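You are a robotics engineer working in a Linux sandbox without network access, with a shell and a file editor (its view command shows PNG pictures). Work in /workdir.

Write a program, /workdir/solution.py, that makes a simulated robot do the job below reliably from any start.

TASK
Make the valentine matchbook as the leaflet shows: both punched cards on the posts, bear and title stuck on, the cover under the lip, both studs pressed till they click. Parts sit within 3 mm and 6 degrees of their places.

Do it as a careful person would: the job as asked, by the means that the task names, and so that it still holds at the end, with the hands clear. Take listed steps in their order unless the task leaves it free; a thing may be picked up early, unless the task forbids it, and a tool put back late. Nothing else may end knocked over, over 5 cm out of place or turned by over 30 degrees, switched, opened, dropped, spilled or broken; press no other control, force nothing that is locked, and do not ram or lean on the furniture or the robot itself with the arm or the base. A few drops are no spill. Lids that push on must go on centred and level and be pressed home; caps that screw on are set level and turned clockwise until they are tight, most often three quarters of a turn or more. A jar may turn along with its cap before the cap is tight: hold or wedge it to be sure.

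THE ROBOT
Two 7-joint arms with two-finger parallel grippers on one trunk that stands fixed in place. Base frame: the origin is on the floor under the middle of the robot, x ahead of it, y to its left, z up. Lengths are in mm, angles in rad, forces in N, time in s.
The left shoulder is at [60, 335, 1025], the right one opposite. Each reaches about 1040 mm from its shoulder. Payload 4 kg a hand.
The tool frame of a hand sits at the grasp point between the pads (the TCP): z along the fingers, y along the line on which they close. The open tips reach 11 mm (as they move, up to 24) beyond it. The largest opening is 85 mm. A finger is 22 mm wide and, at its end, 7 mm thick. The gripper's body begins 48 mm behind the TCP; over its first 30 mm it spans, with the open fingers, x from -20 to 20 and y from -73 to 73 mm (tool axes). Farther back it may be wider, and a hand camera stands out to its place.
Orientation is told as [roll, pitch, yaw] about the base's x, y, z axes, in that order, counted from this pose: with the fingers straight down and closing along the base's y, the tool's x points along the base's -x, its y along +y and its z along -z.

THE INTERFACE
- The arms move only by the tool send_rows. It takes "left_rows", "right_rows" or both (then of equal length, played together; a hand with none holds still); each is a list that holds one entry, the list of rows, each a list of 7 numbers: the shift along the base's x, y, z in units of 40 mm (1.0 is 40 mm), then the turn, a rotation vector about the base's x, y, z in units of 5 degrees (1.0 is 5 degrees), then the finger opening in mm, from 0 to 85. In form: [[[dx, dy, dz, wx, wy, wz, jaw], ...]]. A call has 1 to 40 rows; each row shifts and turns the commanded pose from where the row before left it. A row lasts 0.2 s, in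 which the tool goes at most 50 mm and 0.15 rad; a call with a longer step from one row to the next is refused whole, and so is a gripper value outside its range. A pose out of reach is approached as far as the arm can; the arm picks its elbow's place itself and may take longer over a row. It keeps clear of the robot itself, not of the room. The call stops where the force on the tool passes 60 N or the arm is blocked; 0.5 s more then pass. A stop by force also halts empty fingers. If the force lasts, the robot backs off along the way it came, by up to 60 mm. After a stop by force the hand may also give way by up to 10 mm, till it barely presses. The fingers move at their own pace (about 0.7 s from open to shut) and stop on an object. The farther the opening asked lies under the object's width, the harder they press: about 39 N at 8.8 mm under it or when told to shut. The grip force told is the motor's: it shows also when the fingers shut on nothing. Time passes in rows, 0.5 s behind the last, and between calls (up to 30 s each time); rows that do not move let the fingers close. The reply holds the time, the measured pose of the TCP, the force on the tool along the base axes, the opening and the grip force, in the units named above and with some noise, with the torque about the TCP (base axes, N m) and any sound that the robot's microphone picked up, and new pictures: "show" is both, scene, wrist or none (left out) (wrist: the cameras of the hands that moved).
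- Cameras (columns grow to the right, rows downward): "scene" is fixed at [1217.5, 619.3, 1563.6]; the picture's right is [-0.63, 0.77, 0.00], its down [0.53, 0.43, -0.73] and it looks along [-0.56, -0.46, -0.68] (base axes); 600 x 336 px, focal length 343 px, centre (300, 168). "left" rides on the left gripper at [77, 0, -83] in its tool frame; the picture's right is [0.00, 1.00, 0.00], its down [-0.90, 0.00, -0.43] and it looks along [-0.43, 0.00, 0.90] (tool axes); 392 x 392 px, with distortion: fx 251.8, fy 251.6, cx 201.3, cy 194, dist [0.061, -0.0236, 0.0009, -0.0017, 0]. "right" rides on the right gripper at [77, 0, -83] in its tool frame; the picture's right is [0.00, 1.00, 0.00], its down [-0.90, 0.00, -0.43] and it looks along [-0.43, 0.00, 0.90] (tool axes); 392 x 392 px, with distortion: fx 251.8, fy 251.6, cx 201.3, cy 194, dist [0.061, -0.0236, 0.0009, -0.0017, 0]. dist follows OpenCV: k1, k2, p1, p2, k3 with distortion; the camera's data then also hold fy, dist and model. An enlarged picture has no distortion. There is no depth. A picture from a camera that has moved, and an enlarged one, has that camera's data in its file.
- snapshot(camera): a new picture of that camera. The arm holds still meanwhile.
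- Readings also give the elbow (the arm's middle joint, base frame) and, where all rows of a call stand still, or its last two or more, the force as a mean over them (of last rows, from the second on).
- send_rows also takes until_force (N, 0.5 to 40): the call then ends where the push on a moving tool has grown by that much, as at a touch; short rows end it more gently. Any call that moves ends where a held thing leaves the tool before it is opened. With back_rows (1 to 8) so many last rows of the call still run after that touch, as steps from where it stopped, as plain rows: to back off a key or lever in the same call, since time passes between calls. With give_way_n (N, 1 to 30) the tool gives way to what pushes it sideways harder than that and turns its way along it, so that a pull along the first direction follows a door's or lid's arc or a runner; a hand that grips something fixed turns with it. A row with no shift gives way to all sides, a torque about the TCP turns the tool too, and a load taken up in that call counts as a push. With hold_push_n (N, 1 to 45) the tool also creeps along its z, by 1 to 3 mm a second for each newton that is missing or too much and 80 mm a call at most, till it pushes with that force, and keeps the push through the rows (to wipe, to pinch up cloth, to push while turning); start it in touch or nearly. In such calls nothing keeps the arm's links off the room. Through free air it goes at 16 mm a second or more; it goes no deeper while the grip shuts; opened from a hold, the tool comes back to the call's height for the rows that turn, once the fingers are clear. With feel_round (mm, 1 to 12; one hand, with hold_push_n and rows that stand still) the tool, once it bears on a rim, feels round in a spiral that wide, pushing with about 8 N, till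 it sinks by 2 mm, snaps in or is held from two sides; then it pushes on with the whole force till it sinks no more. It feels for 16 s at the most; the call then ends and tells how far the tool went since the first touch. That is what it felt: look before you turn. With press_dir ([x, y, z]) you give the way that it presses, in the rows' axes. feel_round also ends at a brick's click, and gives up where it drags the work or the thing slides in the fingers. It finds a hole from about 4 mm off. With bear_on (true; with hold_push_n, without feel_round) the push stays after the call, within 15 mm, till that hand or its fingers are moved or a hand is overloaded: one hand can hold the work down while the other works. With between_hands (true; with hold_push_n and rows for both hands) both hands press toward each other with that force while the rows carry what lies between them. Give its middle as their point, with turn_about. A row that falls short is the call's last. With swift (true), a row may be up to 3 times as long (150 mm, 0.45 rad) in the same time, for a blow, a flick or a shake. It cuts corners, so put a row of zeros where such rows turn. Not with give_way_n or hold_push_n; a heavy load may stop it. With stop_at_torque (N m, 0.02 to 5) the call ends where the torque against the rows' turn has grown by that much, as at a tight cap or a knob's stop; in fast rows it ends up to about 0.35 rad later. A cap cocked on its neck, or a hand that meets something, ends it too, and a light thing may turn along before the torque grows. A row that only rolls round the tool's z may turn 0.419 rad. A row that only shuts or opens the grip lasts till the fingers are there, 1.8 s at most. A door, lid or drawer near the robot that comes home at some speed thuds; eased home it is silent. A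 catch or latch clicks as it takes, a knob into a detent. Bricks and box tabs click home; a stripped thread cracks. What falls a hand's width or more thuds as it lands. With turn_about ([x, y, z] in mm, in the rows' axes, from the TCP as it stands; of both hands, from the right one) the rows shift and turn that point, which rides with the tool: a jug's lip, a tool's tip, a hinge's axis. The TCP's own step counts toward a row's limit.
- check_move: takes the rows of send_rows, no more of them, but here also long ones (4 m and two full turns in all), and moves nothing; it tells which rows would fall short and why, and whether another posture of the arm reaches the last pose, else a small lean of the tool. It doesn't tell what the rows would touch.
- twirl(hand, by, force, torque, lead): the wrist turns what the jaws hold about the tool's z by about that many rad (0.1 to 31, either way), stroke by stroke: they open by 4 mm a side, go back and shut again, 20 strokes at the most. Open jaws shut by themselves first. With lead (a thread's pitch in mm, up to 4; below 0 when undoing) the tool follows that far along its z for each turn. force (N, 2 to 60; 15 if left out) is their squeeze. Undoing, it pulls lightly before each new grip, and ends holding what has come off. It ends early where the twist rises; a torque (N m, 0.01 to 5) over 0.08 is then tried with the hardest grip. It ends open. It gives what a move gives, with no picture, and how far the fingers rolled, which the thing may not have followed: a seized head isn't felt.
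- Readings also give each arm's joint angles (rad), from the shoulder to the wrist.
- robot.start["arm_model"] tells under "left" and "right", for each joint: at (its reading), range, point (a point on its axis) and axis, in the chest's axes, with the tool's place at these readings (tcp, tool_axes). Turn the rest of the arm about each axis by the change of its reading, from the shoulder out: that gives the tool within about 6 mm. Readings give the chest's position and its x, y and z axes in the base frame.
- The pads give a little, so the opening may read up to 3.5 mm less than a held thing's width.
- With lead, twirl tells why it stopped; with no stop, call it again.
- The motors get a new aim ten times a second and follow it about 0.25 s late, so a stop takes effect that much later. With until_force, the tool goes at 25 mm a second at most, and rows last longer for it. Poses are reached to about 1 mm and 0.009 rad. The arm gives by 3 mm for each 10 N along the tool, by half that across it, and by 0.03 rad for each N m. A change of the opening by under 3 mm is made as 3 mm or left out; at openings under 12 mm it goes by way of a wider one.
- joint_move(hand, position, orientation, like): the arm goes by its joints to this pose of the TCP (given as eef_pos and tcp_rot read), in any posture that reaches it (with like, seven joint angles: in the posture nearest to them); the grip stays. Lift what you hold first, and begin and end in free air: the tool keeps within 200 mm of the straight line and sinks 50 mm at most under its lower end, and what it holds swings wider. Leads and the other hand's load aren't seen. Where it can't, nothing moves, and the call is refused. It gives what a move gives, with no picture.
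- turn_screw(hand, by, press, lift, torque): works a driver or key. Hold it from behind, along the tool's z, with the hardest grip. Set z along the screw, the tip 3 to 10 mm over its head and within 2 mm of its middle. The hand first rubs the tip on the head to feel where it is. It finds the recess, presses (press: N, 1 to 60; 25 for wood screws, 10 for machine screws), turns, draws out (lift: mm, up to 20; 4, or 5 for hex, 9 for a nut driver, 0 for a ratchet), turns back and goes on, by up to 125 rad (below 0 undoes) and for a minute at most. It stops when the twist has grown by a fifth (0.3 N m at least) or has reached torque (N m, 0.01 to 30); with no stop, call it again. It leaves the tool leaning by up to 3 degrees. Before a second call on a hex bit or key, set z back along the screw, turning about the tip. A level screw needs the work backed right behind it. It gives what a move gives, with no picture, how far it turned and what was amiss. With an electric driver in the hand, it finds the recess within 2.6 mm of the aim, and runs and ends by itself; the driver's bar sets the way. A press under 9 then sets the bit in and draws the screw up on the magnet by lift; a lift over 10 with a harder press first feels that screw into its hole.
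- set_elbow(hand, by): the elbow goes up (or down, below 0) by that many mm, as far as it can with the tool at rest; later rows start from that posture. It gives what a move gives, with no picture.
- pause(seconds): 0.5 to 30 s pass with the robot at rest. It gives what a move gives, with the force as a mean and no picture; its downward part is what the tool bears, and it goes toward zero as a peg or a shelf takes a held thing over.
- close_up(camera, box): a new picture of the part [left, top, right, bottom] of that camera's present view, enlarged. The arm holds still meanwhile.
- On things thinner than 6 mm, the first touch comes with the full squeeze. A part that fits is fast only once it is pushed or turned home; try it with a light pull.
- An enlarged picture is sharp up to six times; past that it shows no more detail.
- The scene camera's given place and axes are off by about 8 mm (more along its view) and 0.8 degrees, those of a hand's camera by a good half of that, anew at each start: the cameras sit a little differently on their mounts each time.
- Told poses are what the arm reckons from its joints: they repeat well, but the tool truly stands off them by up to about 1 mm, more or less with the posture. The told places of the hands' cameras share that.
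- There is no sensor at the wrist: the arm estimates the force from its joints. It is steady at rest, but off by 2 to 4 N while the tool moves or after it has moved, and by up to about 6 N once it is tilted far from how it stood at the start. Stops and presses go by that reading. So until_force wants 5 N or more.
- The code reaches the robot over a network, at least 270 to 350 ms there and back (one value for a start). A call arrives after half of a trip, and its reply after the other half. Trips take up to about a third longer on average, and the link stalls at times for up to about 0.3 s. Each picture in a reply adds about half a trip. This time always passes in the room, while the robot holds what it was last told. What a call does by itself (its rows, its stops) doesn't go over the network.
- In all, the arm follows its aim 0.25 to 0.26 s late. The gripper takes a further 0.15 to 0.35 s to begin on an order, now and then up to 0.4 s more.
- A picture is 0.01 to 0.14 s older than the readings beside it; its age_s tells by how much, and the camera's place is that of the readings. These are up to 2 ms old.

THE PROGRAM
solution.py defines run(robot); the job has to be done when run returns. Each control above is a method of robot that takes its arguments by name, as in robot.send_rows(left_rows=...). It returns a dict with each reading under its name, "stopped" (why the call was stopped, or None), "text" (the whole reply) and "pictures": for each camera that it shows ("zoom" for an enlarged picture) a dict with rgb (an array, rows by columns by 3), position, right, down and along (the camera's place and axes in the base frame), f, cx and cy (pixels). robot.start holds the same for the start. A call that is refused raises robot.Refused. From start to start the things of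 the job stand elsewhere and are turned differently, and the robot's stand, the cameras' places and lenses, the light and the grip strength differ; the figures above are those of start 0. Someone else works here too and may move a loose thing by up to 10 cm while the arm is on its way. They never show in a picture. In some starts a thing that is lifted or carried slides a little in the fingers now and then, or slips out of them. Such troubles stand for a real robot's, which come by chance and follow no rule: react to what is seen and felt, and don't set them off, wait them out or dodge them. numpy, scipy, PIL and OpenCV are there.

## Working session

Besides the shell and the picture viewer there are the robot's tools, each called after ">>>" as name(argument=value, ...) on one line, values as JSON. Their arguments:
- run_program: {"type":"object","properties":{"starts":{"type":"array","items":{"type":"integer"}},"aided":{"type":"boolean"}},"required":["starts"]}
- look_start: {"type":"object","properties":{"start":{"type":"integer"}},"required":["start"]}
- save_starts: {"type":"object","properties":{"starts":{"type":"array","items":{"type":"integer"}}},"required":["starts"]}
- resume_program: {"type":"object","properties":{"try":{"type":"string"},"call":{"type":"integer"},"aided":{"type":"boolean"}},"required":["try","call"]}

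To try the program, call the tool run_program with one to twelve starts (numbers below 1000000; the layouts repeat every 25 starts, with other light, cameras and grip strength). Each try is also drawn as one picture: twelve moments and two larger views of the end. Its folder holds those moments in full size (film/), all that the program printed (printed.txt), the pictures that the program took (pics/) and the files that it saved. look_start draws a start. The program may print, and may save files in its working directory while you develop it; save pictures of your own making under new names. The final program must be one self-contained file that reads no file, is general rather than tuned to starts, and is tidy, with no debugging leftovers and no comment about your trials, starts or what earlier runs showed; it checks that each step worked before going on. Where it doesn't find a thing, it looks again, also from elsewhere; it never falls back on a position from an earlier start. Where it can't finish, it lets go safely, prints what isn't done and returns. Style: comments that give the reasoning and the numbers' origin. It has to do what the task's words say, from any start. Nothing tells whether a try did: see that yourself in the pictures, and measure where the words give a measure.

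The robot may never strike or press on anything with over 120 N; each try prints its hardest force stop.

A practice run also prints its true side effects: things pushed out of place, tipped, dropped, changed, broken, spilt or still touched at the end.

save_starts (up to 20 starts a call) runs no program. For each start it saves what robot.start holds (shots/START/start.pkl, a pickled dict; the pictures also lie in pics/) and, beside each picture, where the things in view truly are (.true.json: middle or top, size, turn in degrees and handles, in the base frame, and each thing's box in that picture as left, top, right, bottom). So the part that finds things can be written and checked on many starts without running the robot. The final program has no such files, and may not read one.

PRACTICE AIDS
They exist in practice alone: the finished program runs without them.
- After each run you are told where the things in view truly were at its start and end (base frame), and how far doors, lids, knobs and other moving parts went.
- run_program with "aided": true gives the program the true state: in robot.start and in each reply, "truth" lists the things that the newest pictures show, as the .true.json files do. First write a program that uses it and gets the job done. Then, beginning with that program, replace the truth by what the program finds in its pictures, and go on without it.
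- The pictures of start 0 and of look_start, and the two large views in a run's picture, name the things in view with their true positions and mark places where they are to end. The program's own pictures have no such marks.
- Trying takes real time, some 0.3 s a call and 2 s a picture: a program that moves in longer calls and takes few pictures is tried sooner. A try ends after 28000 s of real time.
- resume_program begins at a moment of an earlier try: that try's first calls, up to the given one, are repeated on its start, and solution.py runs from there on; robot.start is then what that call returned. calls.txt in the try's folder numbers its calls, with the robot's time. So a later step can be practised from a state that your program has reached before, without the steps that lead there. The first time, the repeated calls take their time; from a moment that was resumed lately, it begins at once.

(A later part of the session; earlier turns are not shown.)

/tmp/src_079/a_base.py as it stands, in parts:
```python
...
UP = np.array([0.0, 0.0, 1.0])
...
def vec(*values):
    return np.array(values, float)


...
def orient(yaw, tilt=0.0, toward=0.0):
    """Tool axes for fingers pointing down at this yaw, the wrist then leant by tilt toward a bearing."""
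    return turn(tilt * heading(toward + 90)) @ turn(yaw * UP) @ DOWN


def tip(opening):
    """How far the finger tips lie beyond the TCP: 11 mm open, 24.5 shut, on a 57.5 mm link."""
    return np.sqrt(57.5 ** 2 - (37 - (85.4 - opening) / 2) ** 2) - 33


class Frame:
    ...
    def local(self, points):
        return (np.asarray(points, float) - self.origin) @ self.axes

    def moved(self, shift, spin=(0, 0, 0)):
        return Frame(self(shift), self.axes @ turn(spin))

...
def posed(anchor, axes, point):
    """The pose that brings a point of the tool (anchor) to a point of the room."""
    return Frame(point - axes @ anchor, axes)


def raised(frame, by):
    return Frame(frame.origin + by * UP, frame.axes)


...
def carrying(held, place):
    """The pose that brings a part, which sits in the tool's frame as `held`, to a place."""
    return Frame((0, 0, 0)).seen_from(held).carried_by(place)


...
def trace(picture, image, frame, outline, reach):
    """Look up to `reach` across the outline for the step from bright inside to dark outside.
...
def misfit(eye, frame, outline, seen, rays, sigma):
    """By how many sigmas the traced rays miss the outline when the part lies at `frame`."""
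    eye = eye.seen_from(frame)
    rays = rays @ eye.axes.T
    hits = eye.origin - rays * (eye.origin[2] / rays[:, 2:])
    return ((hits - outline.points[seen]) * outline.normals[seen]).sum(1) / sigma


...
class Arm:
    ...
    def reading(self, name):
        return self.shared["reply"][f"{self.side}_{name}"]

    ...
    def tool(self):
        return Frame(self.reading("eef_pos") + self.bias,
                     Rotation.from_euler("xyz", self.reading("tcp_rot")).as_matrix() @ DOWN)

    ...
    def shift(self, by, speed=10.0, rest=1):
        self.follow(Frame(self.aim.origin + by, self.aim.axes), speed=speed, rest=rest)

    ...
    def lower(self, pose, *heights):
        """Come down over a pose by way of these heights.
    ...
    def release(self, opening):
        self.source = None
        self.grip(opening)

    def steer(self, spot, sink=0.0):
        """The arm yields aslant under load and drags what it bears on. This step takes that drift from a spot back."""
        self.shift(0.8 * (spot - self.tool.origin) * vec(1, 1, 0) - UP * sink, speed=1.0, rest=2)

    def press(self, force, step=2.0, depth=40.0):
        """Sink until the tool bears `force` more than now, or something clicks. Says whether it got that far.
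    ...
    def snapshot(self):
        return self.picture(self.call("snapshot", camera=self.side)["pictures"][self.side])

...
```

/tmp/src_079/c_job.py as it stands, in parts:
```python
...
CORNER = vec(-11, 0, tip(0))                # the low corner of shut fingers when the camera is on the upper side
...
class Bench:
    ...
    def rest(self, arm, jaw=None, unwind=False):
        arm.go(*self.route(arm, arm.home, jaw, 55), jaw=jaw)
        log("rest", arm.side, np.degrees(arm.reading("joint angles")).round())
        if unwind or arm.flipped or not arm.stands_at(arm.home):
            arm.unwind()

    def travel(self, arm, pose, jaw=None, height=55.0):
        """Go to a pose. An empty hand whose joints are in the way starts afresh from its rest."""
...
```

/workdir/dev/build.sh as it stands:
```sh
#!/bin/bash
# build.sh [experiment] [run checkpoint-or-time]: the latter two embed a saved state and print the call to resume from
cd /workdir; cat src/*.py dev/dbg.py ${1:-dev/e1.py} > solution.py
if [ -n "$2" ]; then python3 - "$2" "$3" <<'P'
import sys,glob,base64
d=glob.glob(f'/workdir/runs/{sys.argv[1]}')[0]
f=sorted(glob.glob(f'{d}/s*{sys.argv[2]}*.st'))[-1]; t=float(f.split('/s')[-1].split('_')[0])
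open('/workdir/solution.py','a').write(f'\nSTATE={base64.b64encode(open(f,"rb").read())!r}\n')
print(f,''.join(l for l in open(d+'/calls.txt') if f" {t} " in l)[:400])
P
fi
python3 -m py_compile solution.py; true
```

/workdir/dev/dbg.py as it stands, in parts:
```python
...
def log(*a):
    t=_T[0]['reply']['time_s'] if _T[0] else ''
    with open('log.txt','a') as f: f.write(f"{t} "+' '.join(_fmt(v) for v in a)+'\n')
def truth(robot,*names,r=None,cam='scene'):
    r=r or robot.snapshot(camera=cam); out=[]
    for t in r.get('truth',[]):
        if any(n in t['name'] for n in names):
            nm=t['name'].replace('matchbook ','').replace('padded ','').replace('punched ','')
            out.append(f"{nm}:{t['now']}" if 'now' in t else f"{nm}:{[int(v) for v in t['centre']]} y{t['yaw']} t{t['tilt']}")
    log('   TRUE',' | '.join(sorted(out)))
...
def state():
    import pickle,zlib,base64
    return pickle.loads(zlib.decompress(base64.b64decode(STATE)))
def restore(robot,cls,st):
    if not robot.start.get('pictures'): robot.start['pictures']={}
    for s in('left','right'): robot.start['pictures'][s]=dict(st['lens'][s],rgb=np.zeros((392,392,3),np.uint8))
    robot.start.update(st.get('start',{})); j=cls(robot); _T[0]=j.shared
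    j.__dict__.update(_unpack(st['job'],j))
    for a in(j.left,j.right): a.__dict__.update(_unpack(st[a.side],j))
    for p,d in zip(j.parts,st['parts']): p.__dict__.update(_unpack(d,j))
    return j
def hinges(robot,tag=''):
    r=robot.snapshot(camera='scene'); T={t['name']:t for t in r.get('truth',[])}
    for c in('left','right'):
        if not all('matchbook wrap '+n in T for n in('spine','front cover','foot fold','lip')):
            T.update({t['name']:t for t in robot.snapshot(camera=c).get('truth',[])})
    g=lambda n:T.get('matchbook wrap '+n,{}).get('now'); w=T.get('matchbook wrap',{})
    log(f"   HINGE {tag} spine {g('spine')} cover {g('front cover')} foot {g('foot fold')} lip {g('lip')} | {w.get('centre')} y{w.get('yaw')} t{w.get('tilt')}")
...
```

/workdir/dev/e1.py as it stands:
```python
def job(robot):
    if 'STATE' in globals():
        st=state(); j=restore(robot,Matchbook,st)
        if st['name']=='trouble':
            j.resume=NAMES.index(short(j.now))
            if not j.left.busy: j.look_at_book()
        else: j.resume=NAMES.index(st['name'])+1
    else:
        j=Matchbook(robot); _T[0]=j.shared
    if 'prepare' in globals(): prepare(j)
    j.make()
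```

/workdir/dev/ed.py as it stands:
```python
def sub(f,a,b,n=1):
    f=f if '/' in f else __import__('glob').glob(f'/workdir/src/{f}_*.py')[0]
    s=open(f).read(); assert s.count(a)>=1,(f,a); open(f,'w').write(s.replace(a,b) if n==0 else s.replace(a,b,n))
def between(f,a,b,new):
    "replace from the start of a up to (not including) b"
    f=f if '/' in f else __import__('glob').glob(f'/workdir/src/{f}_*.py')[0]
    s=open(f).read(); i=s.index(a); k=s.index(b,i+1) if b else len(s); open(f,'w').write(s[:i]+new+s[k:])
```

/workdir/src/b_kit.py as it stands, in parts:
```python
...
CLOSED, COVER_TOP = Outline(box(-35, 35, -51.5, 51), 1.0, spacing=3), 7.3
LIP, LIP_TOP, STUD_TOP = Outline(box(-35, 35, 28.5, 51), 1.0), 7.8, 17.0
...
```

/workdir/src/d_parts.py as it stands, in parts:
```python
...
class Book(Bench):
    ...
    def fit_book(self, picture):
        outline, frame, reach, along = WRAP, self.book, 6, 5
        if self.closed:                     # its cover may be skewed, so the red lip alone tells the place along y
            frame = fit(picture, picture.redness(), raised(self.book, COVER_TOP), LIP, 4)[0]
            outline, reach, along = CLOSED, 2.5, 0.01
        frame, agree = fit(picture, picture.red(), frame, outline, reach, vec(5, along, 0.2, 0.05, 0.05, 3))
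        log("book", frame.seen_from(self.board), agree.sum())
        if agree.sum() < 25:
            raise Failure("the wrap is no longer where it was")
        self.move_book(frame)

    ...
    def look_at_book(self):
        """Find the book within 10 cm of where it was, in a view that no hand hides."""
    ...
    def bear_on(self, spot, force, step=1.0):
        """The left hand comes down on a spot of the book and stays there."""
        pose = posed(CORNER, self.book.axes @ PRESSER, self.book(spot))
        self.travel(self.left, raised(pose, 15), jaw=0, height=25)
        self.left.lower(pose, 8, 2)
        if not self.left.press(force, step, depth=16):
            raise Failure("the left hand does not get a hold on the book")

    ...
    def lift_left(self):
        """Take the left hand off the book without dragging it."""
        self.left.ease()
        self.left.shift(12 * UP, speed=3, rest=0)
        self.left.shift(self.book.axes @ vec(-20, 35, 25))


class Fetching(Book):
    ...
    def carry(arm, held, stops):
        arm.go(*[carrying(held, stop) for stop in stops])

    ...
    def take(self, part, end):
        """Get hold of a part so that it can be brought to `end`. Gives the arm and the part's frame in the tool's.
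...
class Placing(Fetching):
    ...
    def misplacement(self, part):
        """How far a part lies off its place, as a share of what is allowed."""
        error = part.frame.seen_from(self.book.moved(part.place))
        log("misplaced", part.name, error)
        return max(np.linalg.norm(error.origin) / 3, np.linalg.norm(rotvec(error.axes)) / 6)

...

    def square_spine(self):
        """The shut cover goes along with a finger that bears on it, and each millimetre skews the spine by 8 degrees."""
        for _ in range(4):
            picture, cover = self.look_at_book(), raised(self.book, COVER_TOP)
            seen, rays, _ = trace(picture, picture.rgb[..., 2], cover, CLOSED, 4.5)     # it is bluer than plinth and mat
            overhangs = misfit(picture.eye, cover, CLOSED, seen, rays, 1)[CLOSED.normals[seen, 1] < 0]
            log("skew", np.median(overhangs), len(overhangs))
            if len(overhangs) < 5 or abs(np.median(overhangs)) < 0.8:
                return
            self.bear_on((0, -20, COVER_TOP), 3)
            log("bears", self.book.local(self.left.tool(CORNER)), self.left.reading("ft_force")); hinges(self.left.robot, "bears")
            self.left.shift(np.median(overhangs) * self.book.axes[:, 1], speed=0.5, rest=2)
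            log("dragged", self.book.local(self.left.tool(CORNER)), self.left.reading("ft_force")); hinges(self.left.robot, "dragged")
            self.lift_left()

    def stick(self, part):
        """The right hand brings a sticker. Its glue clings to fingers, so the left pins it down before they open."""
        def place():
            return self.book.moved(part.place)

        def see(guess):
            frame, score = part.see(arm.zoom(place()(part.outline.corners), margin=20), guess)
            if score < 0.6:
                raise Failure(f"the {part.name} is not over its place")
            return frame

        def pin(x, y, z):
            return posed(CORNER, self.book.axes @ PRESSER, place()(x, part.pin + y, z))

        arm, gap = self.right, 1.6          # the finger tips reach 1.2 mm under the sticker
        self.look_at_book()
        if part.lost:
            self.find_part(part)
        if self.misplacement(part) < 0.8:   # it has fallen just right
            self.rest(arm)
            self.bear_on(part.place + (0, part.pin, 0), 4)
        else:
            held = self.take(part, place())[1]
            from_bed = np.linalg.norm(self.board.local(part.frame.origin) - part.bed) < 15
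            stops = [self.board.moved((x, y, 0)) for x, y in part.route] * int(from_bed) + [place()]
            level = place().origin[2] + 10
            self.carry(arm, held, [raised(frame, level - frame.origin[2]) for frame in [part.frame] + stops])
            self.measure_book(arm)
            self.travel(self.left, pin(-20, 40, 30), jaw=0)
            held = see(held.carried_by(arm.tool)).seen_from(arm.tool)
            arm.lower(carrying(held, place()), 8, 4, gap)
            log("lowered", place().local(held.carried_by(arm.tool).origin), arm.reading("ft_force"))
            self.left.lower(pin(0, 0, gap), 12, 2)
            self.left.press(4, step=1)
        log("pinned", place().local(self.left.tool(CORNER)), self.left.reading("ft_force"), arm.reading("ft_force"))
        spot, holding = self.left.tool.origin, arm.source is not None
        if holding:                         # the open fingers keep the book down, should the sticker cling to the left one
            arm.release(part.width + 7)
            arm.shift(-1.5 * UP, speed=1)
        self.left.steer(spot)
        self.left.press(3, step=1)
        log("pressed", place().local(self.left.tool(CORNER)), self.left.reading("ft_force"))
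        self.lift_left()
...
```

>>> resume_program(try="runs/075_start105", call=339, aided=true)

```text
start 105: the program ran to its end; ended at 1671 s after 497 calls; force stops 0; side effects: none; picture: runs/080_start105/film.png
truly, at the start (base frame, mm): blue punched card middle [675.0, 105.0, 771.0], turned 178.0 degrees; pink punched card middle [675.0, -325.0, 771.0], turned -178.0 degrees; padded bear sticker middle [580.0, 88.0, 771.0], turned 180.0 degrees; padded title sticker middle [580.0, -345.0, 771.0], turned 180.0 degrees; red press stud middle [562.0, -80.0, 766.0], turned -27.0 degrees; red press stud middle [588.0, -216.0, 766.0], turned -161.0 degrees; matchbook wrap front cover middle [640.0, -183.0, 768.0], turned to -0.0 degrees (shut 90.0, open 0.0); matchbook wrap spine middle [640.0, -136.0, 768.0], turned to -0.0 degrees (shut 90.0, open 0.0); grey project board middle [635.0, -110.0, 760.0], turned -90.0 degrees; matchbook wrap middle [640.0, -80.0, 768.0], turned 180.0 degrees; matchbook leaflet middle [636.0, 398.0, 883.0], turned -97.0 degrees; matchbook wrap foot fold middle [640.0, -24.0, 768.0], turned to 0.0 degrees (shut 90.0, open 0.0); matchbook wrap lip middle [640.0, -9.0, 768.0], turned to 0.0 degrees (shut 90.0, open 0.0); floral card scrap middle [836.0, -254.0, 756.0], turned -92.0 degrees
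truly, at the end (base frame, mm): padded title sticker middle [638.0, -106.0, 777.0], turned -180.0 degrees; red press stud middle [655.0, -24.0, 780.0], turned -27.0 degrees; red press stud middle [619.0, -24.0, 780.0], turned 154.0 degrees; matchbook wrap lip middle [637.0, -28.0, 777.0], turned to 76.5 degrees (shut 90.0, open 0.0); matchbook wrap foot fold middle [637.0, -16.0, 773.0], turned to 101.4 degrees (shut 90.0, open 0.0); matchbook wrap front cover middle [637.0, -77.0, 776.0], turned to 107.3 degrees (shut 90.0, open 0.0); matchbook wrap middle [637.0, -67.0, 768.0], turned -180.0 degrees; matchbook wrap spine middle [638.0, -120.0, 772.0], turned to 71.9 degrees (shut 90.0, open 0.0); grey project board middle [636.0, -110.0, 760.0], turned -90.0 degrees; floral card scrap middle [836.0, -254.0, 756.0], turned -92.0 degrees; decorated library card middle [918.0, -178.0, 765.0], turned -68.0 degrees; envelope cutout middle [913.0, 85.0, 757.0], turned -90.0 degrees; black craft mat middle [949.0, -151.0, 753.0], turned -90.0 degrees; black jar lid middle [963.0, 8.0, 769.0], turned -89.0 degrees; scoring board middle [970.0, -137.0, 762.0], turned -89.0 degrees; blank library card middle [955.0, 115.0, 756.0], turned -72.0 degrees
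truly, parts that move: matchbook wrap front cover turns from 90 (shut) to 0 (open) degrees: -0 at the start, -0 to 115.2 on the way, 107.3 at the end; matchbook wrap spine turns from 90 (shut) to 0 (open) degrees: -0 at the start, -0 to 88.3 on the way, 71.9 at the end; matchbook wrap foot fold turns from 90 (shut) to 0 (open) degrees: 0 at the start, 0 to 101.4 on the way, 101.4 at the end; matchbook wrap lip turns from 90 (shut) to 0 (open) degrees: 0 at the start, 0 to 76.6 on the way, 76.5 at the end; heart matchbook cover turns from 0 (shut) to 165 (open) degrees: -0 at the start, -0 to -0 on the way, -0 at the end
```

```bash
cd /workdir; grep -v -E "rest left|coarse|TRUE wrap|book <" runs/080_start105/log.txt | cut -c1-130
```

```text
717.5 misplaced title <[-60.2, -228.44, -5.77] y-0.67 t0.0>
722.7 locate title <[-59.92, -263.71, 3.23] y0.01 t0.0> 0.91
731.5 gripped right [0.0, 0.0, 0.0] 3.20 56.00 16.40 [0.15, -0.29, -0.09] [-1.6, 2.1, 0.2]
749.8 lowered [0.15, -0.58, 1.6] [-1.7, 2.3, 2.1]
763.8 pinned [0.05, 3.3, -0.9] [0.7, -0.8, 5.8] [-1.2, 2.3, 1.6]
775.5 pressed [-0.07, 2.65, -1.21] [-1.5, 1.1, 10.1]
791.4 skew 2.17 19
810.6 bears [0.08, -19.44, 5.68] [-0.3, 0.3, 4.2]
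810.6    HINGE bears spine 72.8 cover 107.9 foot 101.3 lip 76.6 | [638.0, -79.0, 768.0] y180.0 t0
813.4 dragged [0.1, -18.78, 6.01] [0.4, -0.9, 4.0]
813.4    HINGE dragged spine 77.4 cover 103.4 foot 101.3 lip 76.6 | [638.0, -79.0, 768.0] y180.0 t0
827.0 skew 1.56 17
847.8 bears [0.17, -20.05, 5.52] [0.7, -0.1, 6.2]
847.8    HINGE bears spine 77.2 cover 103.6 foot 101.3 lip 76.6 | [638.0, -78.0, 768.0] y180.0 t0
850.4 dragged [0.26, -19.91, 5.65] [0.7, -1.6, 5.8]
850.4    HINGE dragged spine 78.6 cover 102.3 foot 101.3 lip 76.6 | [638.0, -78.0, 768.0] y180.0 t0
864.1 skew 1.38 17
885.0 bears [0.61, -19.13, 5.64] [0.0, 1.1, 4.9]
885.0    HINGE bears spine 77.3 cover 103.5 foot 101.4 lip 76.5 | [638.0, -78.0, 768.0] y180.0 t0
887.3 dragged [0.59, -19.09, 5.68] [0.6, -1.0, 4.6]
887.3    HINGE dragged spine 77.5 cover 103.3 foot 101.4 lip 76.5 | [638.0, -78.0, 768.0] y180.0 t0
901.2 skew 1.43 17
922.0 bears [-0.56, -20.02, 5.51] [0.5, 0.0, 4.9]
922.0    HINGE bears spine 77.3 cover 103.4 foot 101.4 lip 76.5 | [637.0, -78.0, 768.0] y180.0 t0
924.4 dragged [-0.55, -19.94, 5.53] [0.9, -1.4, 4.5]
924.4    HINGE dragged spine 77.9 cover 102.8 foot 101.4 lip 76.5 | [637.0, -78.0, 768.0] y180.0 t0
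938.3 misplaced title <[-0.0, -2.5, 0.0] y-0.00 t0.0>
938.3 SKEWING -3
974.3    REPLY left NEAR LIMIT q [18.0, 18.0, 43.0, 78.0, 168.0, -88.0, -65.0] tool [479.77, 420.39, 1100.42]
978.2 unwound left [-0.0, 21.0, 16.0, 79.0, 118.0, -31.0, -10.0] [785.97, 354.29, 1239.92]
982.1 unwound left [-19.0, 23.0, -13.0, 80.0, 69.0, 27.0, 45.0] [760.87, 561.59, 1232.22]
986.3 unwound left [-38.0, 20.0, -38.0, 77.0, 12.0, 87.0, 91.0] [480.47, 419.99, 1098.12]
988.0 skew 2.42 21
1006.6 bears [0.37, -20.35, 5.91] [0.7, -0.9, 6.1]
1006.6    HINGE bears spine 70.4 cover 110.2 foot 101.4 lip 76.5 | [637.0, -78.0, 768.0] y180.0 t0
1009.4 dragged [0.12, -18.7, 6.06] [0.9, -2.1, 4.7]
1009.4    HINGE dragged spine 78.1 cover 102.6 foot 101.4 lip 76.5 | [637.0, -77.0, 768.0] y180.0 t0
1023.0 skew 1.41 18
1043.6 bears [0.15, -20.04, 6.01] [-1.0, 0.0, 6.9]
1043.6    HINGE bears spine 78.1 cover 102.7 foot 101.4 lip 76.5 | [638.0, -76.0, 768.0] y180.0 t0
1046.0 dragged [0.26, -19.98, 6.04] [-0.4, -2.1, 6.4]
1046.0    HINGE dragged spine 78.1 cover 102.7 foot 101.4 lip 76.5 | [638.0, -76.0, 768.0] y180.0 t0
1059.7 skew 1.43 21
1078.9 bears [-0.01, -20.08, 6.19] [0.1, 0.7, 6.1]
1078.9    HINGE bears spine 77.8 cover 102.9 foot 101.4 lip 76.5 | [638.0, -76.0, 768.0] y180.0 t0
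1081.3 dragged [0.04, -19.85, 6.22] [0.5, -1.2, 5.8]
1081.3    HINGE dragged spine 79.8 cover 101.0 foot 101.4 lip 76.5 | [638.0, -76.0, 768.0] y180.0 t0
1094.9 skew 1.28 19
1113.8 bears [-0.27, -20.34, 5.91] [-0.5, 0.5, 5.3]
1113.8    HINGE bears spine 78.0 cover 102.7 foot 101.4 lip 76.5 | [638.0, -76.0, 768.0] y180.0 t0
1116.2 dragged [-0.18, -20.17, 5.93] [-0.1, -1.1, 5.0]
1116.2    HINGE dragged spine 79.1 cover 101.7 foot 101.4 lip 76.5 | [638.0, -76.0, 768.0] y180.0 t0
1122.1 SKEWING 2.50
1164.7 skew 1.62 18
1185.7 bears [0.21, -19.39, 5.83] [1.3, -1.2, 5.3]
1185.7    HINGE bears spine 76.6 cover 104.1 foot 101.4 lip 76.5 | [637.0, -74.0, 768.0] y-180.0 t0
1188.2 dragged [0.19, -19.25, 5.86] [1.8, -2.5, 5.2]
1188.2    HINGE dragged spine 76.7 cover 104.1 foot 101.4 lip 76.5 | [637.0, -74.0, 768.0] y-180.0 t0
1201.7 skew 1.64 19
1222.6 bears [0.81, -19.58, 5.81] [0.1, -0.6, 5.8]
1222.6    HINGE bears spine 75.6 cover 105.1 foot 101.4 lip 76.5 | [637.0, -74.0, 768.0] y-180.0 t0
1225.2 dragged [0.76, -19.43, 5.83] [0.5, -2.4, 5.4]
1225.2    HINGE dragged spine 76.3 cover 104.4 foot 101.4 lip 76.5 | [637.0, -74.0, 768.0] y-180.0 t0
1238.6 skew 1.71 18
1259.5 bears [0.59, -20.61, 5.71] [2.5, -0.8, 5.4]
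1259.5    HINGE bears spine 74.9 cover 105.8 foot 101.4 lip 76.5 | [637.0, -74.0, 768.0] y-180.0 t0
1262.1 dragged [0.45, -19.51, 5.7] [1.1, -1.2, 5.6]
1262.1    HINGE dragged spine 78.1 cover 102.6 foot 101.4 lip 76.5 | [637.0, -73.0, 768.0] y-180.0 t0
1275.9 skew 1.78 19
1294.9 bears [-0.16, -20.67, 5.55] [0.6, 0.5, 5.8]
1294.9    HINGE bears spine 74.7 cover 106.0 foot 101.4 lip 76.5 | [637.0, -73.0, 768.0] y-180.0 t0
1297.6 dragged [-0.22, -20.06, 5.62] [1.7, -1.3, 4.4]
1297.6    HINGE dragged spine 76.1 cover 104.6 foot 101.4 lip 76.5 | [637.0, -73.0, 768.0] y-180.0 t0
1303.6 SKEWING -1.50
1342.4 skew 2.39 19
1358.7 bears [0.03, -19.86, 6.61] [0.7, -0.2, 3.9]
1358.7    HINGE bears spine 70.5 cover 110.0 foot 101.4 lip 76.5 | [637.0, -73.0, 768.0] y-180.0 t0
1361.4 dragged [-0.4, -18.34, 6.86] [1.7, -2.6, 3.6]
1361.4    HINGE dragged spine 74.2 cover 106.5 foot 101.4 lip 76.5 | [637.0, -72.0, 768.0] y-180.0 t0
1374.0    REPLY left NEAR LIMIT q [18.0, 18.0, 43.0, 78.0, 168.0, -88.0, -66.0] tool [478.87, 420.09, 1099.72]
1378.0 unwound left [1.0, 21.0, 17.0, 79.0, 117.0, -32.0, -10.0] [785.47, 354.19, 1242.12]
1382.0 unwound left [-19.0, 22.0, -13.0, 80.0, 69.0, 26.0, 44.0] [760.67, 562.29, 1232.92]
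1386.1 unwound left [-38.0, 20.0, -38.0, 77.0, 12.0, 87.0, 91.0] [480.27, 420.29, 1098.32]
1387.7 skew 1.77 18
1409.9 bears [0.08, -20.1, 6.12] [2.1, 0.6, 8.0]
1409.9    HINGE bears spine 75.4 cover 105.4 foot 101.4 lip 76.5 | [638.0, -71.0, 768.0] y-180.0 t0
1412.4 dragged [0.05, -19.72, 6.22] [2.0, -1.4, 7.7]
1412.4    HINGE dragged spine 78.9 cover 101.9 foot 101.4 lip 76.5 | [638.0, -71.0, 768.0] y-180.0 t0
1426.3 skew 1.45 19
1445.2 bears [0.66, -20.42, 5.96] [1.7, -0.3, 5.8]
1445.2    HINGE bears spine 75.5 cover 105.2 foot 101.4 lip 76.5 | [638.0, -71.0, 768.0] y-180.0 t0
1447.5 dragged [-0.18, -19.34, 5.89] [1.4, -0.9, 5.9]
1447.5    HINGE dragged spine 76.0 cover 104.7 foot 101.4 lip 76.5 | [638.0, -70.0, 768.0] y-180.0 t0
1461.3 skew 1.57 18
1481.9 bears [0.54, -20.0, 6.03] [0.1, -0.1, 7.1]
1481.9    HINGE bears spine 75.9 cover 104.8 foot 101.4 lip 76.5 | [638.0, -69.0, 768.0] y-180.0 t0
1484.5 dragged [0.52, -19.83, 6.05] [0.7, -1.8, 6.7]
1484.5    HINGE dragged spine 77.1 cover 103.6 foot 101.4 lip 76.5 | [638.0, -69.0, 768.0] y-180.0 t0
1490.7 SKEWING -2
1527.9 skew 2.40 18
1550.0 bears [0.21, -20.41, 5.93] [-0.1, 0.3, 6.6]
1550.0    HINGE bears spine 67.8 cover 112.7 foot 101.4 lip 76.5 | [638.0, -69.0, 768.0] y-180.0 t0
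1552.8 dragged [-0.1, -18.97, 5.86] [-0.5, -1.7, 6.5]
1552.8    HINGE dragged spine 71.4 cover 109.3 foot 101.4 lip 76.5 | [638.0, -69.0, 768.0] y-180.0 t0
1566.6 skew 2.14 19
1588.8 bears [-0.2, -19.42, 5.68] [0.6, 0.3, 6.6]
1588.8    HINGE bears spine 74.4 cover 106.3 foot 101.4 lip 76.5 | [638.0, -68.0, 768.0] y-180.0 t0
1591.7 dragged [-0.21, -19.37, 5.71] [1.2, -1.5, 6.5]
1591.7    HINGE dragged spine 74.4 cover 106.3 foot 101.4 lip 76.5 | [638.0, -68.0, 768.0] y-180.0 t0
1605.4 skew 1.81 19
1624.4 bears [0.22, -19.81, 5.73] [-1.1, 0.4, 5.3]
1624.4    HINGE bears spine 75.0 cover 105.6 foot 101.4 lip 76.5 | [638.0, -68.0, 768.0] y-180.0 t0
1627.0 dragged [0.14, -19.07, 5.87] [0.2, -1.2, 4.4]
1627.0    HINGE dragged spine 77.3 cover 103.5 foot 101.4 lip 76.5 | [638.0, -67.0, 768.0] y-180.0 t0
1640.5 skew 1.73 19
1661.6 bears [-0.16, -20.77, 5.58] [0.8, 1.4, 6.0]
1661.6    HINGE bears spine 71.6 cover 109.0 foot 101.4 lip 76.5 | [638.0, -67.0, 768.0] y-180.0 t0
1664.0 dragged [-0.07, -20.65, 5.63] [1.7, -0.3, 5.5]
1664.0    HINGE dragged spine 72.4 cover 108.2 foot 101.4 lip 76.5 | [638.0, -67.0, 768.0] y-180.0 t0
1670.2    TRUE red press stud:[619, -24, 780] y154.0 t0 | red press stud:[655, -24, 780] y-27.0 t0 | title sticker:[638, -106, 777
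1670.2    HINGE end spine 71.9 cover 107.3 foot 101.4 lip 76.5 | [637.0, -67.0, 768.0] y-180.0 t0
```

```bash
cd /workdir; python3 - <<'E'
import sys; sys.path.insert(0,'dev')
from ed import *
between('d','    def square_spine(','    def stick(','''    def spine_lean(self):
        """By how much the shut cover overhangs its place; each millimetre is 8 degrees of the spine."""
        picture, cover = self.look_at_book(), raised(self.book, COVER_TOP)
        seen, rays, _ = trace(picture, picture.rgb[..., 2], cover, CLOSED, 4.5)     # it is bluer than plinth and mat
        overhangs = misfit(picture.eye, cover, CLOSED, seen, rays, 1)[CLOSED.normals[seen, 1] < 0]
        log("skew", np.median(overhangs), len(overhangs))
        return np.median(overhangs) if len(overhangs) >= 5 else 0.0

    def square_spine(self):
        """The left hand holds the book by a stud, and the right one pushes with the upright side of its fingers."""
        arm, along = self.right, self.book.axes[:, 1]
        start = posed(vec(11, 0, tip(0)), self.book.axes @ orient(-90), self.book(-18, -58, 1.5))
        self.travel(arm, raised(start, 20), jaw=0)
        self.bear_on((-18, 43, STUD_TOP), 6)
        arm.lower(start, 8, 3, 0)
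        log("bears", self.book.local(self.left.tool(CORNER)), self.left.reading("ft_force"), self.book.local(arm.tool(11, 0, tip(0))), arm.reading("ft_force")); hinges(self.left.robot, "bears")
        arm.shift(8 * along, speed=1, rest=2)           # to the spine's foot, and 1.5 mm more for the arm's give
        log("pushed", self.book.local(self.left.tool(CORNER)), self.left.reading("ft_force"), self.book.local(arm.tool(11, 0, tip(0))), arm.reading("ft_force")); hinges(self.left.robot, "pushed")
        arm.shift(-6 * along, speed=2, rest=0)
        arm.shift(20 * UP)
        self.lift_left()

''')
sub('d','''        if self.closed:
            self.square_spine()
''','''        for _ in range(2):                  # the spine bears the press like a column, and may have given way outward
            if self.closed and self.spine_lean() > 1:
                self.square_spine()
''')
E
cat > dev/e9.py <<'E'
def job(robot):
    st=state(); j=restore(robot,Matchbook,st); self=j
    part=j.parts[3]; arm=j.right; left=j.left
    def place(): return self.book.moved(part.place)
    def show(tag):
        r=robot.snapshot(camera='right'); T={q['name']:q for q in r.get('truth',[])}
        ti=next((q for n,q in T.items() if 'title' in n),{}); w=T.get('matchbook wrap',{})
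        log(tag,'R',j.book.local(arm.tool(-11,0,tip(arm.jaw))),'spine',T.get('matchbook wrap spine',{}).get('now'),'title',ti.get('centre'),ti.get('yaw'),'wrap',w.get('centre'),w.get('yaw'),w.get('tilt'))
    self.look_at_book()
    held = self.take(part, place())[1]
    stops = [self.board.moved((x, y, 0)) for x, y in part.route] + [place()]
    level = place().origin[2] + 10
    self.carry(arm, held, [raised(frame, level - frame.origin[2]) for frame in [part.frame] + stops])
    arm.lower(carrying(held, place()), 8, 4, 1.6)
    arm.release(70); show('released')
    arm.shift(-1.5*UP,speed=1); show('beside')
    for k in range(4):
        arm.shift(j.book.axes@vec(3,0,0),speed=1,rest=2); show('  shove')
    arm.shift(j.book.axes@vec(-4,0,0),speed=1); arm.shift(20*UP); show('up')
    j.stick(part)
    for by in (-3,-2,-4):
        log('SKEWING',by)
        j.bear_on((0,-20,COVER_TOP),3); left.shift(by*j.book.axes[:,1],speed=0.5,rest=2); j.lift_left()
        for _ in range(2):
            if j.spine_lean()>1: j.square_spine()
    truth(robot,'title','press stud',cam='right'); hinges(robot,'end')
E
dev/build.sh dev/e9.py 075_start105 stud2
```

```text
/workdir/runs/075_start105/s0707.8_stud2.st 339 707.8 s send_rows
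```

>>> resume_program(try="runs/075_start105", call=339, aided=true)

```text
start 105: the program ran to its end; ended at 1405 s after 355 calls; force stops 0; side effects: none; picture: runs/081_start105/film.png
truly, at the start (base frame, mm): blue punched card middle [675.0, 105.0, 771.0], turned 178.0 degrees; pink punched card middle [675.0, -325.0, 771.0], turned -178.0 degrees; padded bear sticker middle [580.0, 88.0, 771.0], turned 180.0 degrees; padded title sticker middle [580.0, -345.0, 771.0], turned 180.0 degrees; red press stud middle [562.0, -80.0, 766.0], turned -27.0 degrees; red press stud middle [588.0, -216.0, 766.0], turned -161.0 degrees; matchbook wrap front cover middle [640.0, -183.0, 768.0], turned to -0.0 degrees (shut 90.0, open 0.0); matchbook wrap spine middle [640.0, -136.0, 768.0], turned to -0.0 degrees (shut 90.0, open 0.0); grey project board middle [635.0, -110.0, 760.0], turned -90.0 degrees; matchbook wrap middle [640.0, -80.0, 768.0], turned 180.0 degrees; matchbook leaflet middle [636.0, 398.0, 883.0], turned -97.0 degrees; matchbook wrap foot fold middle [640.0, -24.0, 768.0], turned to 0.0 degrees (shut 90.0, open 0.0); matchbook wrap lip middle [640.0, -9.0, 768.0], turned to 0.0 degrees (shut 90.0, open 0.0); floral card scrap middle [836.0, -254.0, 756.0], turned -92.0 degrees
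truly, at the end (base frame, mm): padded title sticker middle [646.0, -113.0, 777.0], turned -180.0 degrees; red press stud middle [663.0, -34.0, 780.0], turned -27.0 degrees; red press stud middle [627.0, -34.0, 780.0], turned 154.0 degrees; matchbook wrap spine middle [646.0, -130.0, 772.0], turned to 81.0 degrees (shut 90.0, open 0.0); grey project board middle [636.0, -110.0, 760.0], turned -90.0 degrees; matchbook wrap front cover middle [645.0, -86.0, 776.0], turned to 98.5 degrees (shut 90.0, open 0.0); matchbook wrap middle [645.0, -77.0, 768.0], turned -180.0 degrees; matchbook wrap foot fold middle [645.0, -26.0, 773.0], turned to 101.2 degrees (shut 90.0, open 0.0); matchbook wrap lip middle [645.0, -38.0, 777.0], turned to 76.8 degrees (shut 90.0, open 0.0); floral card scrap middle [836.0, -254.0, 756.0], turned -92.0 degrees; decorated library card middle [918.0, -178.0, 765.0], turned -68.0 degrees; black craft mat middle [949.0, -151.0, 753.0], turned -90.0 degrees; envelope cutout middle [913.0, 85.0, 757.0], turned -90.0 degrees; scoring board middle [970.0, -137.0, 762.0], turned -89.0 degrees; pink library card middle [835.0, 285.0, 750.0], turned -86.0 degrees; black jar lid middle [963.0, 8.0, 769.0], turned -89.0 degrees
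truly, parts that move: matchbook wrap front cover turns from 90 (shut) to 0 (open) degrees: -0 at the start, -0 to 130.1 on the way, 98.5 at the end; matchbook wrap spine turns from 90 (shut) to 0 (open) degrees: -0 at the start, -0 to 98.2 on the way, 81 at the end; matchbook wrap foot fold turns from 90 (shut) to 0 (open) degrees: 0 at the start, 0 to 101.4 on the way, 101.2 at the end; matchbook wrap lip turns from 90 (shut) to 0 (open) degrees: 0 at the start, 0 to 77 on the way, 76.8 at the end; heart matchbook cover turns from 0 (shut) to 165 (open) degrees: -0 at the start, -0 to -0 on the way, -0 at the end
```

```bash
cd /workdir; grep -v -E "rest left|coarse|TRUE wrap|book <" runs/081_start105/log.txt | cut -c1-170
```

```text
722.6 locate title <[-59.92, -263.71, 3.23] y0.01 t0.0> 0.91
731.5 gripped right [0.0, 0.0, 0.0] 3.20 56.00 16.30 [0.15, 0.01, 0.11] [-1.4, 1.9, 0.8]
743.1 released R [-0.17, -38.07, 10.52] spine 87.00 title [638.0, -117.0, 777.0] -179.00 wrap [637.0, -81.0, 768.0] -179.00 0
745.2 beside R [0.03, -37.97, 9.02] spine 87.00 title [638.0, -117.0, 777.0] -179.00 wrap [637.0, -81.0, 768.0] -179.00 0
747.6   shove R [2.74, -37.61, 8.42] spine 87.00 title [638.0, -117.0, 777.0] -179.00 wrap [637.0, -81.0, 768.0] -179.00 0
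749.9   shove R [5.44, -37.95, 8.62] spine 87.00 title [638.0, -117.0, 777.0] -179.00 wrap [637.0, -81.0, 768.0] -179.00 0
752.3   shove R [9.03, -38.41, 8.52] spine 87.00 title [639.0, -117.0, 777.0] -179.00 wrap [637.0, -81.0, 768.0] -179.00 0
754.6   shove R [11.53, -38.04, 8.92] spine 87.10 title [641.0, -117.0, 777.0] -178.00 wrap [638.0, -81.0, 768.0] -178.00 0
758.8 up R [8.14, -37.79, 29.02] spine 87.10 title [641.0, -117.0, 777.0] -178.00 wrap [638.0, -81.0, 768.0] -178.00 0
767.5 found title <[-69.29, -264.54, 3.0] y-0.74 t0.0> [0.0, 0.0, -0.0] 0.48 0.19
767.5    TRUE title sticker:[641, -117, 777] y-178.0 t1
785.9 spotted title [-58.0, 178.0] 0.67 [2.0, -40.0] 0.78 [2.0, -36.0] 0.86 [40.0, -238.0] 0.59
789.5 found title <[1.47, -36.53, 9.3] y1.50 t0.0> [0.0, 0.0, 0.0] 0.80 0.90
789.5    TRUE title sticker:[641, -117, 777] y-178.0 t1
789.5 misplaced title <[2.23, -1.08, 0.3] y-0.32 t0.0>
795.3 locate title <[0.95, -35.54, 9.3] y1.50 t0.0> 0.91
813.3 scraped [-0.76, 0.07, -4.75] [0.32, 0.16, -5.6] [-1.3, 1.5, 4.6] [45.0, 0.0, -90.0]
816.8 gripped right [0.0, 0.0, 0.0] 1.20 56.00 19.90 [0.34, -0.23, -1.35] [-0.5, 1.1, 3.8]
838.6 peeled [-0.8, 0.7, 0.3] [-0.36, -0.33, 7.65]
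865.0 lowered [0.14, 0.16, 1.7] [-1.6, 0.7, 1.2]
881.0 pinned [0.83, 2.52, -0.69] [-0.4, -0.7, 5.4] [-0.6, -0.3, -2.1]
894.4 pressed [1.55, 1.63, -2.3] [1.3, -1.3, 8.8]
910.6 skew 3.08 23
935.9 bears [-17.04, 42.59, 18.69] [2.8, -1.3, 9.2] [-17.53, -57.85, 1.52] [-1.6, 1.3, 0.4]
935.9    HINGE bears spine 62.1 cover 116.8 foot 101.1 lip 76.9 | [640.0, -78.0, 768.0] y-179.0 t0
939.4 pushed [-16.92, 43.39, 18.59] [2.7, -0.3, 9.7] [-17.34, -51.75, 1.47] [-1.0, -1.8, -0.3]
939.4    HINGE pushed spine 92.0 cover 87.6 foot 101.1 lip 76.9 | [640.0, -77.0, 768.0] y-179.0 t0
957.5 skew 1.43 22
984.7 bears [-17.02, 41.73, 18.61] [1.6, 0.2, 8.8] [-18.88, -58.16, 1.73] [-2.1, 2.0, 0.1]
984.7    HINGE bears spine 77.6 cover 101.8 foot 101.1 lip 76.9 | [641.0, -78.0, 768.0] y-179.0 t0
988.1 pushed [-16.95, 42.75, 18.41] [1.5, 1.4, 9.3] [-18.1, -51.89, 1.77] [-1.2, -1.8, 0.7]
988.1    HINGE pushed spine 93.1 cover 86.4 foot 101.1 lip 76.9 | [641.0, -77.0, 768.0] y-179.0 t0
1006.0 misplaced title <[0.0, -1.0, 0.0] y-0.00 t0.0>
1006.0 SKEWING -3
1043.8 skew 2.96 22
1072.3 bears [-17.84, 42.18, 18.44] [1.3, 0.1, 9.2] [-17.44, -57.93, 1.9] [-1.1, 1.8, 1.4]
1072.3    HINGE bears spine 63.7 cover 115.3 foot 101.1 lip 76.9 | [642.0, -78.0, 768.0] y-179.0 t0
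1075.9 pushed [-17.71, 42.61, 18.52] [1.0, 1.5, 9.7] [-17.47, -52.1, 1.67] [-1.7, -1.4, 1.9]
1075.9    HINGE pushed spine 92.9 cover 86.6 foot 101.1 lip 77.0 | [642.0, -77.0, 768.0] y-179.0 t0
1094.0 skew 1.27 20
1121.2 bears [-17.65, 41.68, 18.24] [-0.6, -0.6, 9.3] [-17.82, -57.79, 1.33] [-1.4, 1.5, 0.2]
1121.2    HINGE bears spine 78.6 cover 100.8 foot 101.1 lip 76.9 | [642.0, -78.0, 768.0] y-179.0 t0
1124.7 pushed [-17.53, 42.71, 18.49] [-1.0, 1.9, 8.8] [-17.06, -51.87, 1.49] [-2.0, -2.3, -0.1]
1124.7    HINGE pushed spine 92.6 cover 86.9 foot 101.1 lip 77.0 | [642.0, -77.0, 768.0] y-179.0 t0
1134.1 SKEWING -2
1145.0 unwound left [-0.0, 21.0, 16.0, 79.0, 118.0, -31.0, -10.0] [787.17, 357.39, 1239.52]
1149.0 unwound left [-20.0, 23.0, -14.0, 80.0, 68.0, 27.0, 45.0] [760.77, 564.19, 1231.32]
1153.1 unwound left [-36.0, 19.0, -36.0, 77.0, 11.0, 87.0, 92.0] [479.87, 419.09, 1098.42]
1186.8 skew 1.25 21
1213.6 bears [-17.71, 42.47, 18.87] [0.8, -0.2, 10.7] [-17.96, -57.82, 1.57] [-1.5, -0.4, 0.9]
1213.6    HINGE bears spine 78.9 cover 100.6 foot 101.1 lip 76.9 | [643.0, -78.0, 768.0] y-179.0 t0
1217.0 pushed [-17.73, 43.13, 18.83] [0.4, 0.9, 11.2] [-17.31, -51.7, 1.69] [-0.5, -3.8, 2.1]
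1217.0    HINGE pushed spine 93.7 cover 85.9 foot 101.1 lip 76.9 | [643.0, -77.0, 768.0] y-179.0 t0
1234.4 skew 1.26 20
1261.5 bears [-17.38, 42.62, 18.99] [1.3, -0.8, 9.8] [-17.62, -57.94, 1.49] [-0.9, 1.7, 1.8]
1261.5    HINGE bears spine 79.1 cover 100.3 foot 101.1 lip 76.9 | [644.0, -78.0, 768.0] y-180.0 t0
1265.0 pushed [-17.37, 43.17, 18.96] [0.9, 0.5, 10.1] [-17.24, -51.54, 1.45] [-0.5, -2.0, 0.6]
1265.0    HINGE pushed spine 95.5 cover 84.0 foot 101.1 lip 77.0 | [644.0, -77.0, 768.0] y-179.0 t0
1274.4 SKEWING -4
1316.4 skew 1.15 21
1342.7 bears [-16.86, 43.07, 18.84] [-0.3, -0.1, 9.8] [-17.92, -58.14, 1.83] [-1.7, 1.0, 0.5]
1342.7    HINGE bears spine 79.8 cover 99.6 foot 101.1 lip 76.8 | [644.0, -78.0, 768.0] y-179.0 t0
1346.3 pushed [-16.71, 43.79, 19.04] [-0.7, 1.3, 10.1] [-18.29, -51.55, 1.87] [-1.0, -1.4, 1.4]
1346.3    HINGE pushed spine 93.5 cover 86.1 foot 101.2 lip 76.9 | [644.0, -77.0, 768.0] y-180.0 t0
1364.1 skew 1.15 20
1391.2 bears [-17.44, 42.45, 18.93] [0.4, 0.0, 9.7] [-17.75, -57.96, 1.07] [-0.6, 1.2, 1.3]
1391.2    HINGE bears spine 79.8 cover 99.7 foot 101.1 lip 76.9 | [645.0, -78.0, 768.0] y-180.0 t0
1394.6 pushed [-17.43, 43.05, 18.83] [-0.2, 1.0, 10.0] [-17.66, -51.98, 2.32] [-1.4, -3.0, 1.8]
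1394.6    HINGE pushed spine 98.2 cover 81.3 foot 101.1 lip 76.9 | [645.0, -77.0, 768.0] y-180.0 t0
1403.9    TRUE red press stud:[627, -34, 780] y154.0 t0 | red press stud:[663, -34, 780] y-27.0 t0 | title sticker:[646, -113, 777] y-180.0 t1
1403.9    HINGE end spine 81.0 cover 98.5 foot 101.2 lip 76.8 | [645.0, -77.0, 768.0] y-180.0 t0
```

```bash
cd /workdir; python3 - <<'E'
import sys; sys.path.insert(0,'dev')
from ed import *
sub('d','''        """The left hand holds the book by a stud, and the right one pushes with the upright side of its fingers."""''',
'''        """The left hand holds the book by a stud. The right fingers lean into the spine by as much as it will spring back."""''')
sub('d','self.book.axes @ orient(-90), self.book(-18, -58, 1.5))','self.book.axes @ orient(-90, 10, 90), self.book(-18, -58, 1.5))')
sub('d','''        if self.misplacement(part) < 0.8:   # it has fallen just right
            self.rest(arm)
            self.bear_on(part.place + (0, part.pin, 0), 4)
        else:
            held = self.take(part, place())[1]
''','''        if self.misplacement(part) < 0.8:   # it has fallen just right
            self.rest(arm)
            self.bear_on(part.place + (0, part.pin, 0), 3)
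            self.lift_left()
        else:
            held = self.take(part, place())[1]
''')
between('d','            self.left.press(4, step=1)\n        log("pinned"','        for _ in range(2):                  # the spine','''            self.hand_over(part)
''')
sub('d','''    def stick(self, part):
        """The right hand brings a sticker. Its glue clings to fingers, so the left pins it down before they open."""
''','''    def hand_over(self, part):
        """A sticker's glue clings to fingers, so the left hand pins it down before the right one opens.

        The glue takes at a touch. The shut book's spine bears the press like a column and gives way from about 5 N on.
        """
        left, right, unloaded = self.left, self.right, self.left.support
        left.press(4, step=1)
        log("pinned", unloaded, self.book.local(left.tool(CORNER)), left.reading("ft_force"), right.reading("ft_force"))
        spot = left.tool.origin
        right.release(part.width + 7)
        right.shift(-1.5 * UP, speed=1)     # the open fingers keep the book down, should the sticker cling to the left ones
        for _ in range(4):
            if left.support - unloaded < (2.5 if self.closed else 6):
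                left.steer(spot, 1)
        log("pressed", self.book.local(left.tool(CORNER)), left.reading("ft_force"))
        self.lift_left()
        right.shift(self.book.axes @ vec(0, -10, 25), speed=5)

    def stick(self, part):
''')
sub('d','''        for _ in range(2):                  # the spine bears the press like a column, and may have given way outward
            if self.closed and self.spine_lean() > 1:
''','''        for _ in range(2):
            if self.closed and self.spine_lean() > 1.1:
''')
E
sed -n '/def spine_lean/,$p' src/d_parts.py
cat > dev/e9.py <<'E'
def job(robot):
    st=state(); j=restore(robot,Matchbook,st); self=j
    part=j.parts[3]; arm=j.right; left=j.left
    j.stick(part)
    for by in (-3,-4):
        log('SKEWING',by)
        j.bear_on((0,-32,9),6); left.shift(by*j.book.axes[:,1],speed=0.5,rest=2); j.lift_left()
        for _ in range(3):
            if j.spine_lean()>1.1: j.square_spine()
    truth(robot,'title','press stud',cam='right'); hinges(robot,'end')
E
dev/build.sh dev/e9.py 075_start105 stud2
```

```text
    def spine_lean(self):
        """By how much the shut cover overhangs its place; each millimetre is 8 degrees of the spine."""
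        picture, cover = self.look_at_book(), raised(self.book, COVER_TOP)
        seen, rays, _ = trace(picture, picture.rgb[..., 2], cover, CLOSED, 4.5)     # it is bluer than plinth and mat
        overhangs = misfit(picture.eye, cover, CLOSED, seen, rays, 1)[CLOSED.normals[seen, 1] < 0]
        log("skew", np.median(overhangs), len(overhangs))
        return np.median(overhangs) if len(overhangs) >= 5 else 0.0

    def square_spine(self):
        """The left hand holds the book by a stud. The right fingers lean into the spine by as much as it will spring back."""
        arm, along = self.right, self.book.axes[:, 1]
        start = posed(vec(11, 0, tip(0)), self.book.axes @ orient(-90, 10, 90), self.book(-18, -58, 1.5))
        self.travel(arm, raised(start, 20), jaw=0)
        self.bear_on((-18, 43, STUD_TOP), 6)
        arm.lower(start, 8, 3, 0)
        log("bears", self.book.local(self.left.tool(CORNER)), self.left.reading("ft_force"), self.book.local(arm.tool(11, 0, tip(0))), arm.reading("ft_force")); hinges(self.left.robot, "bears")
        arm.shift(8 * along, speed=1, rest=2)           # to the spine's foot, and 1.5 mm more for the arm's give
        log("pushed", self.book.local(self.left.tool(CORNER)), self.left.reading("ft_force"), self.book.local(arm.tool(11, 0, tip(0))), arm.reading("ft_force")); hinges(self.left.robot, "pushed")
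        arm.shift(-6 * along, speed=2, rest=0)
        arm.shift(20 * UP)
        self.lift_left()

    def hand_over(self, part):
        """A sticker's glue clings to fingers, so the left hand pins it down before the right one opens.

        The glue takes at a touch. The shut book's spine bears the press like a column and gives way from about 5 N on.
        """
        left, right, unloaded = self.left, self.right, self.left.support
        left.press(4, step=1)
        log("pinned", unloaded, self.book.local(left.tool(CORNER)), left.reading("ft_force"), right.reading("ft_force"))
        spot = left.tool.origin
        right.release(part.width + 7)
        right.shift(-1.5 * UP, speed=1)     # the open fingers keep the book down, should the sticker cling to the left ones
        for _ in range(4):
            if left.support - unloaded < (2.5 if self.closed else 6):
                left.steer(spot, 1)
        log("pressed", self.book.local(left.tool(CORNER)), left.reading("ft_force"))
        self.lift_left()
        right.shift(self.book.axes @ vec(0, -10, 25), speed=5)

    def stick(self, part):
        def place():
            return self.book.moved(part.place)

        def see(guess):
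            frame, score = part.see(arm.zoom(place()(part.outline.corners), margin=20), guess)
            if score < 0.6:
                raise Failure(f"the {part.name} is not over its place")
            return frame

        def pin(x, y, z):
            return posed(CORNER, self.book.axes @ PRESSER, place()(x, part.pin + y, z))

        arm, gap = self.right, 1.6          # the finger tips reach 1.2 mm under the sticker
        self.look_at_book()
        if part.lost:
            self.find_part(part)
        if self.misplacement(part) < 0.8:   # it has fallen just right
            self.rest(arm)
            self.bear_on(part.place + (0, part.pin, 0), 3)
            self.lift_left()
        else:
            held = self.take(part, place())[1]
            from_bed = np.linalg.norm(self.board.local(part.frame.origin) - part.bed) < 15
            stops = [self.board.moved((x, y, 0)) for x, y in part.route] * int(from_bed) + [place()]
            level = place().origin[2] + 10
            self.carry(arm, held, [raised(frame, level - frame.origin[2]) for frame in [part.frame] + stops])
            self.measure_book(arm)
            self.travel(self.left, pin(-20, 40, 30), jaw=0)
            held = see(held.carried_by(arm.tool)).seen_from(arm.tool)
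            arm.lower(carrying(held, place()), 8, 4, gap)
            log("lowered", place().local(held.carried_by(arm.tool).origin), arm.reading("ft_force"))
            self.left.lower(pin(0, 0, gap), 12, 2)
            self.hand_over(part)
        for _ in range(2):
            if self.closed and self.spine_lean() > 1.1:
                self.square_spine()
        self.look_at_book()
        part.frame, part.lost = see(place()), False
        if self.misplacement(part) > 1:     # pulling it off again would spoil the book
            print(f"not done: the {part.name} has stuck a little off its place")
/workdir/runs/075_start105/s0707.8_stud2.st 339 707.8 s send_rows
```

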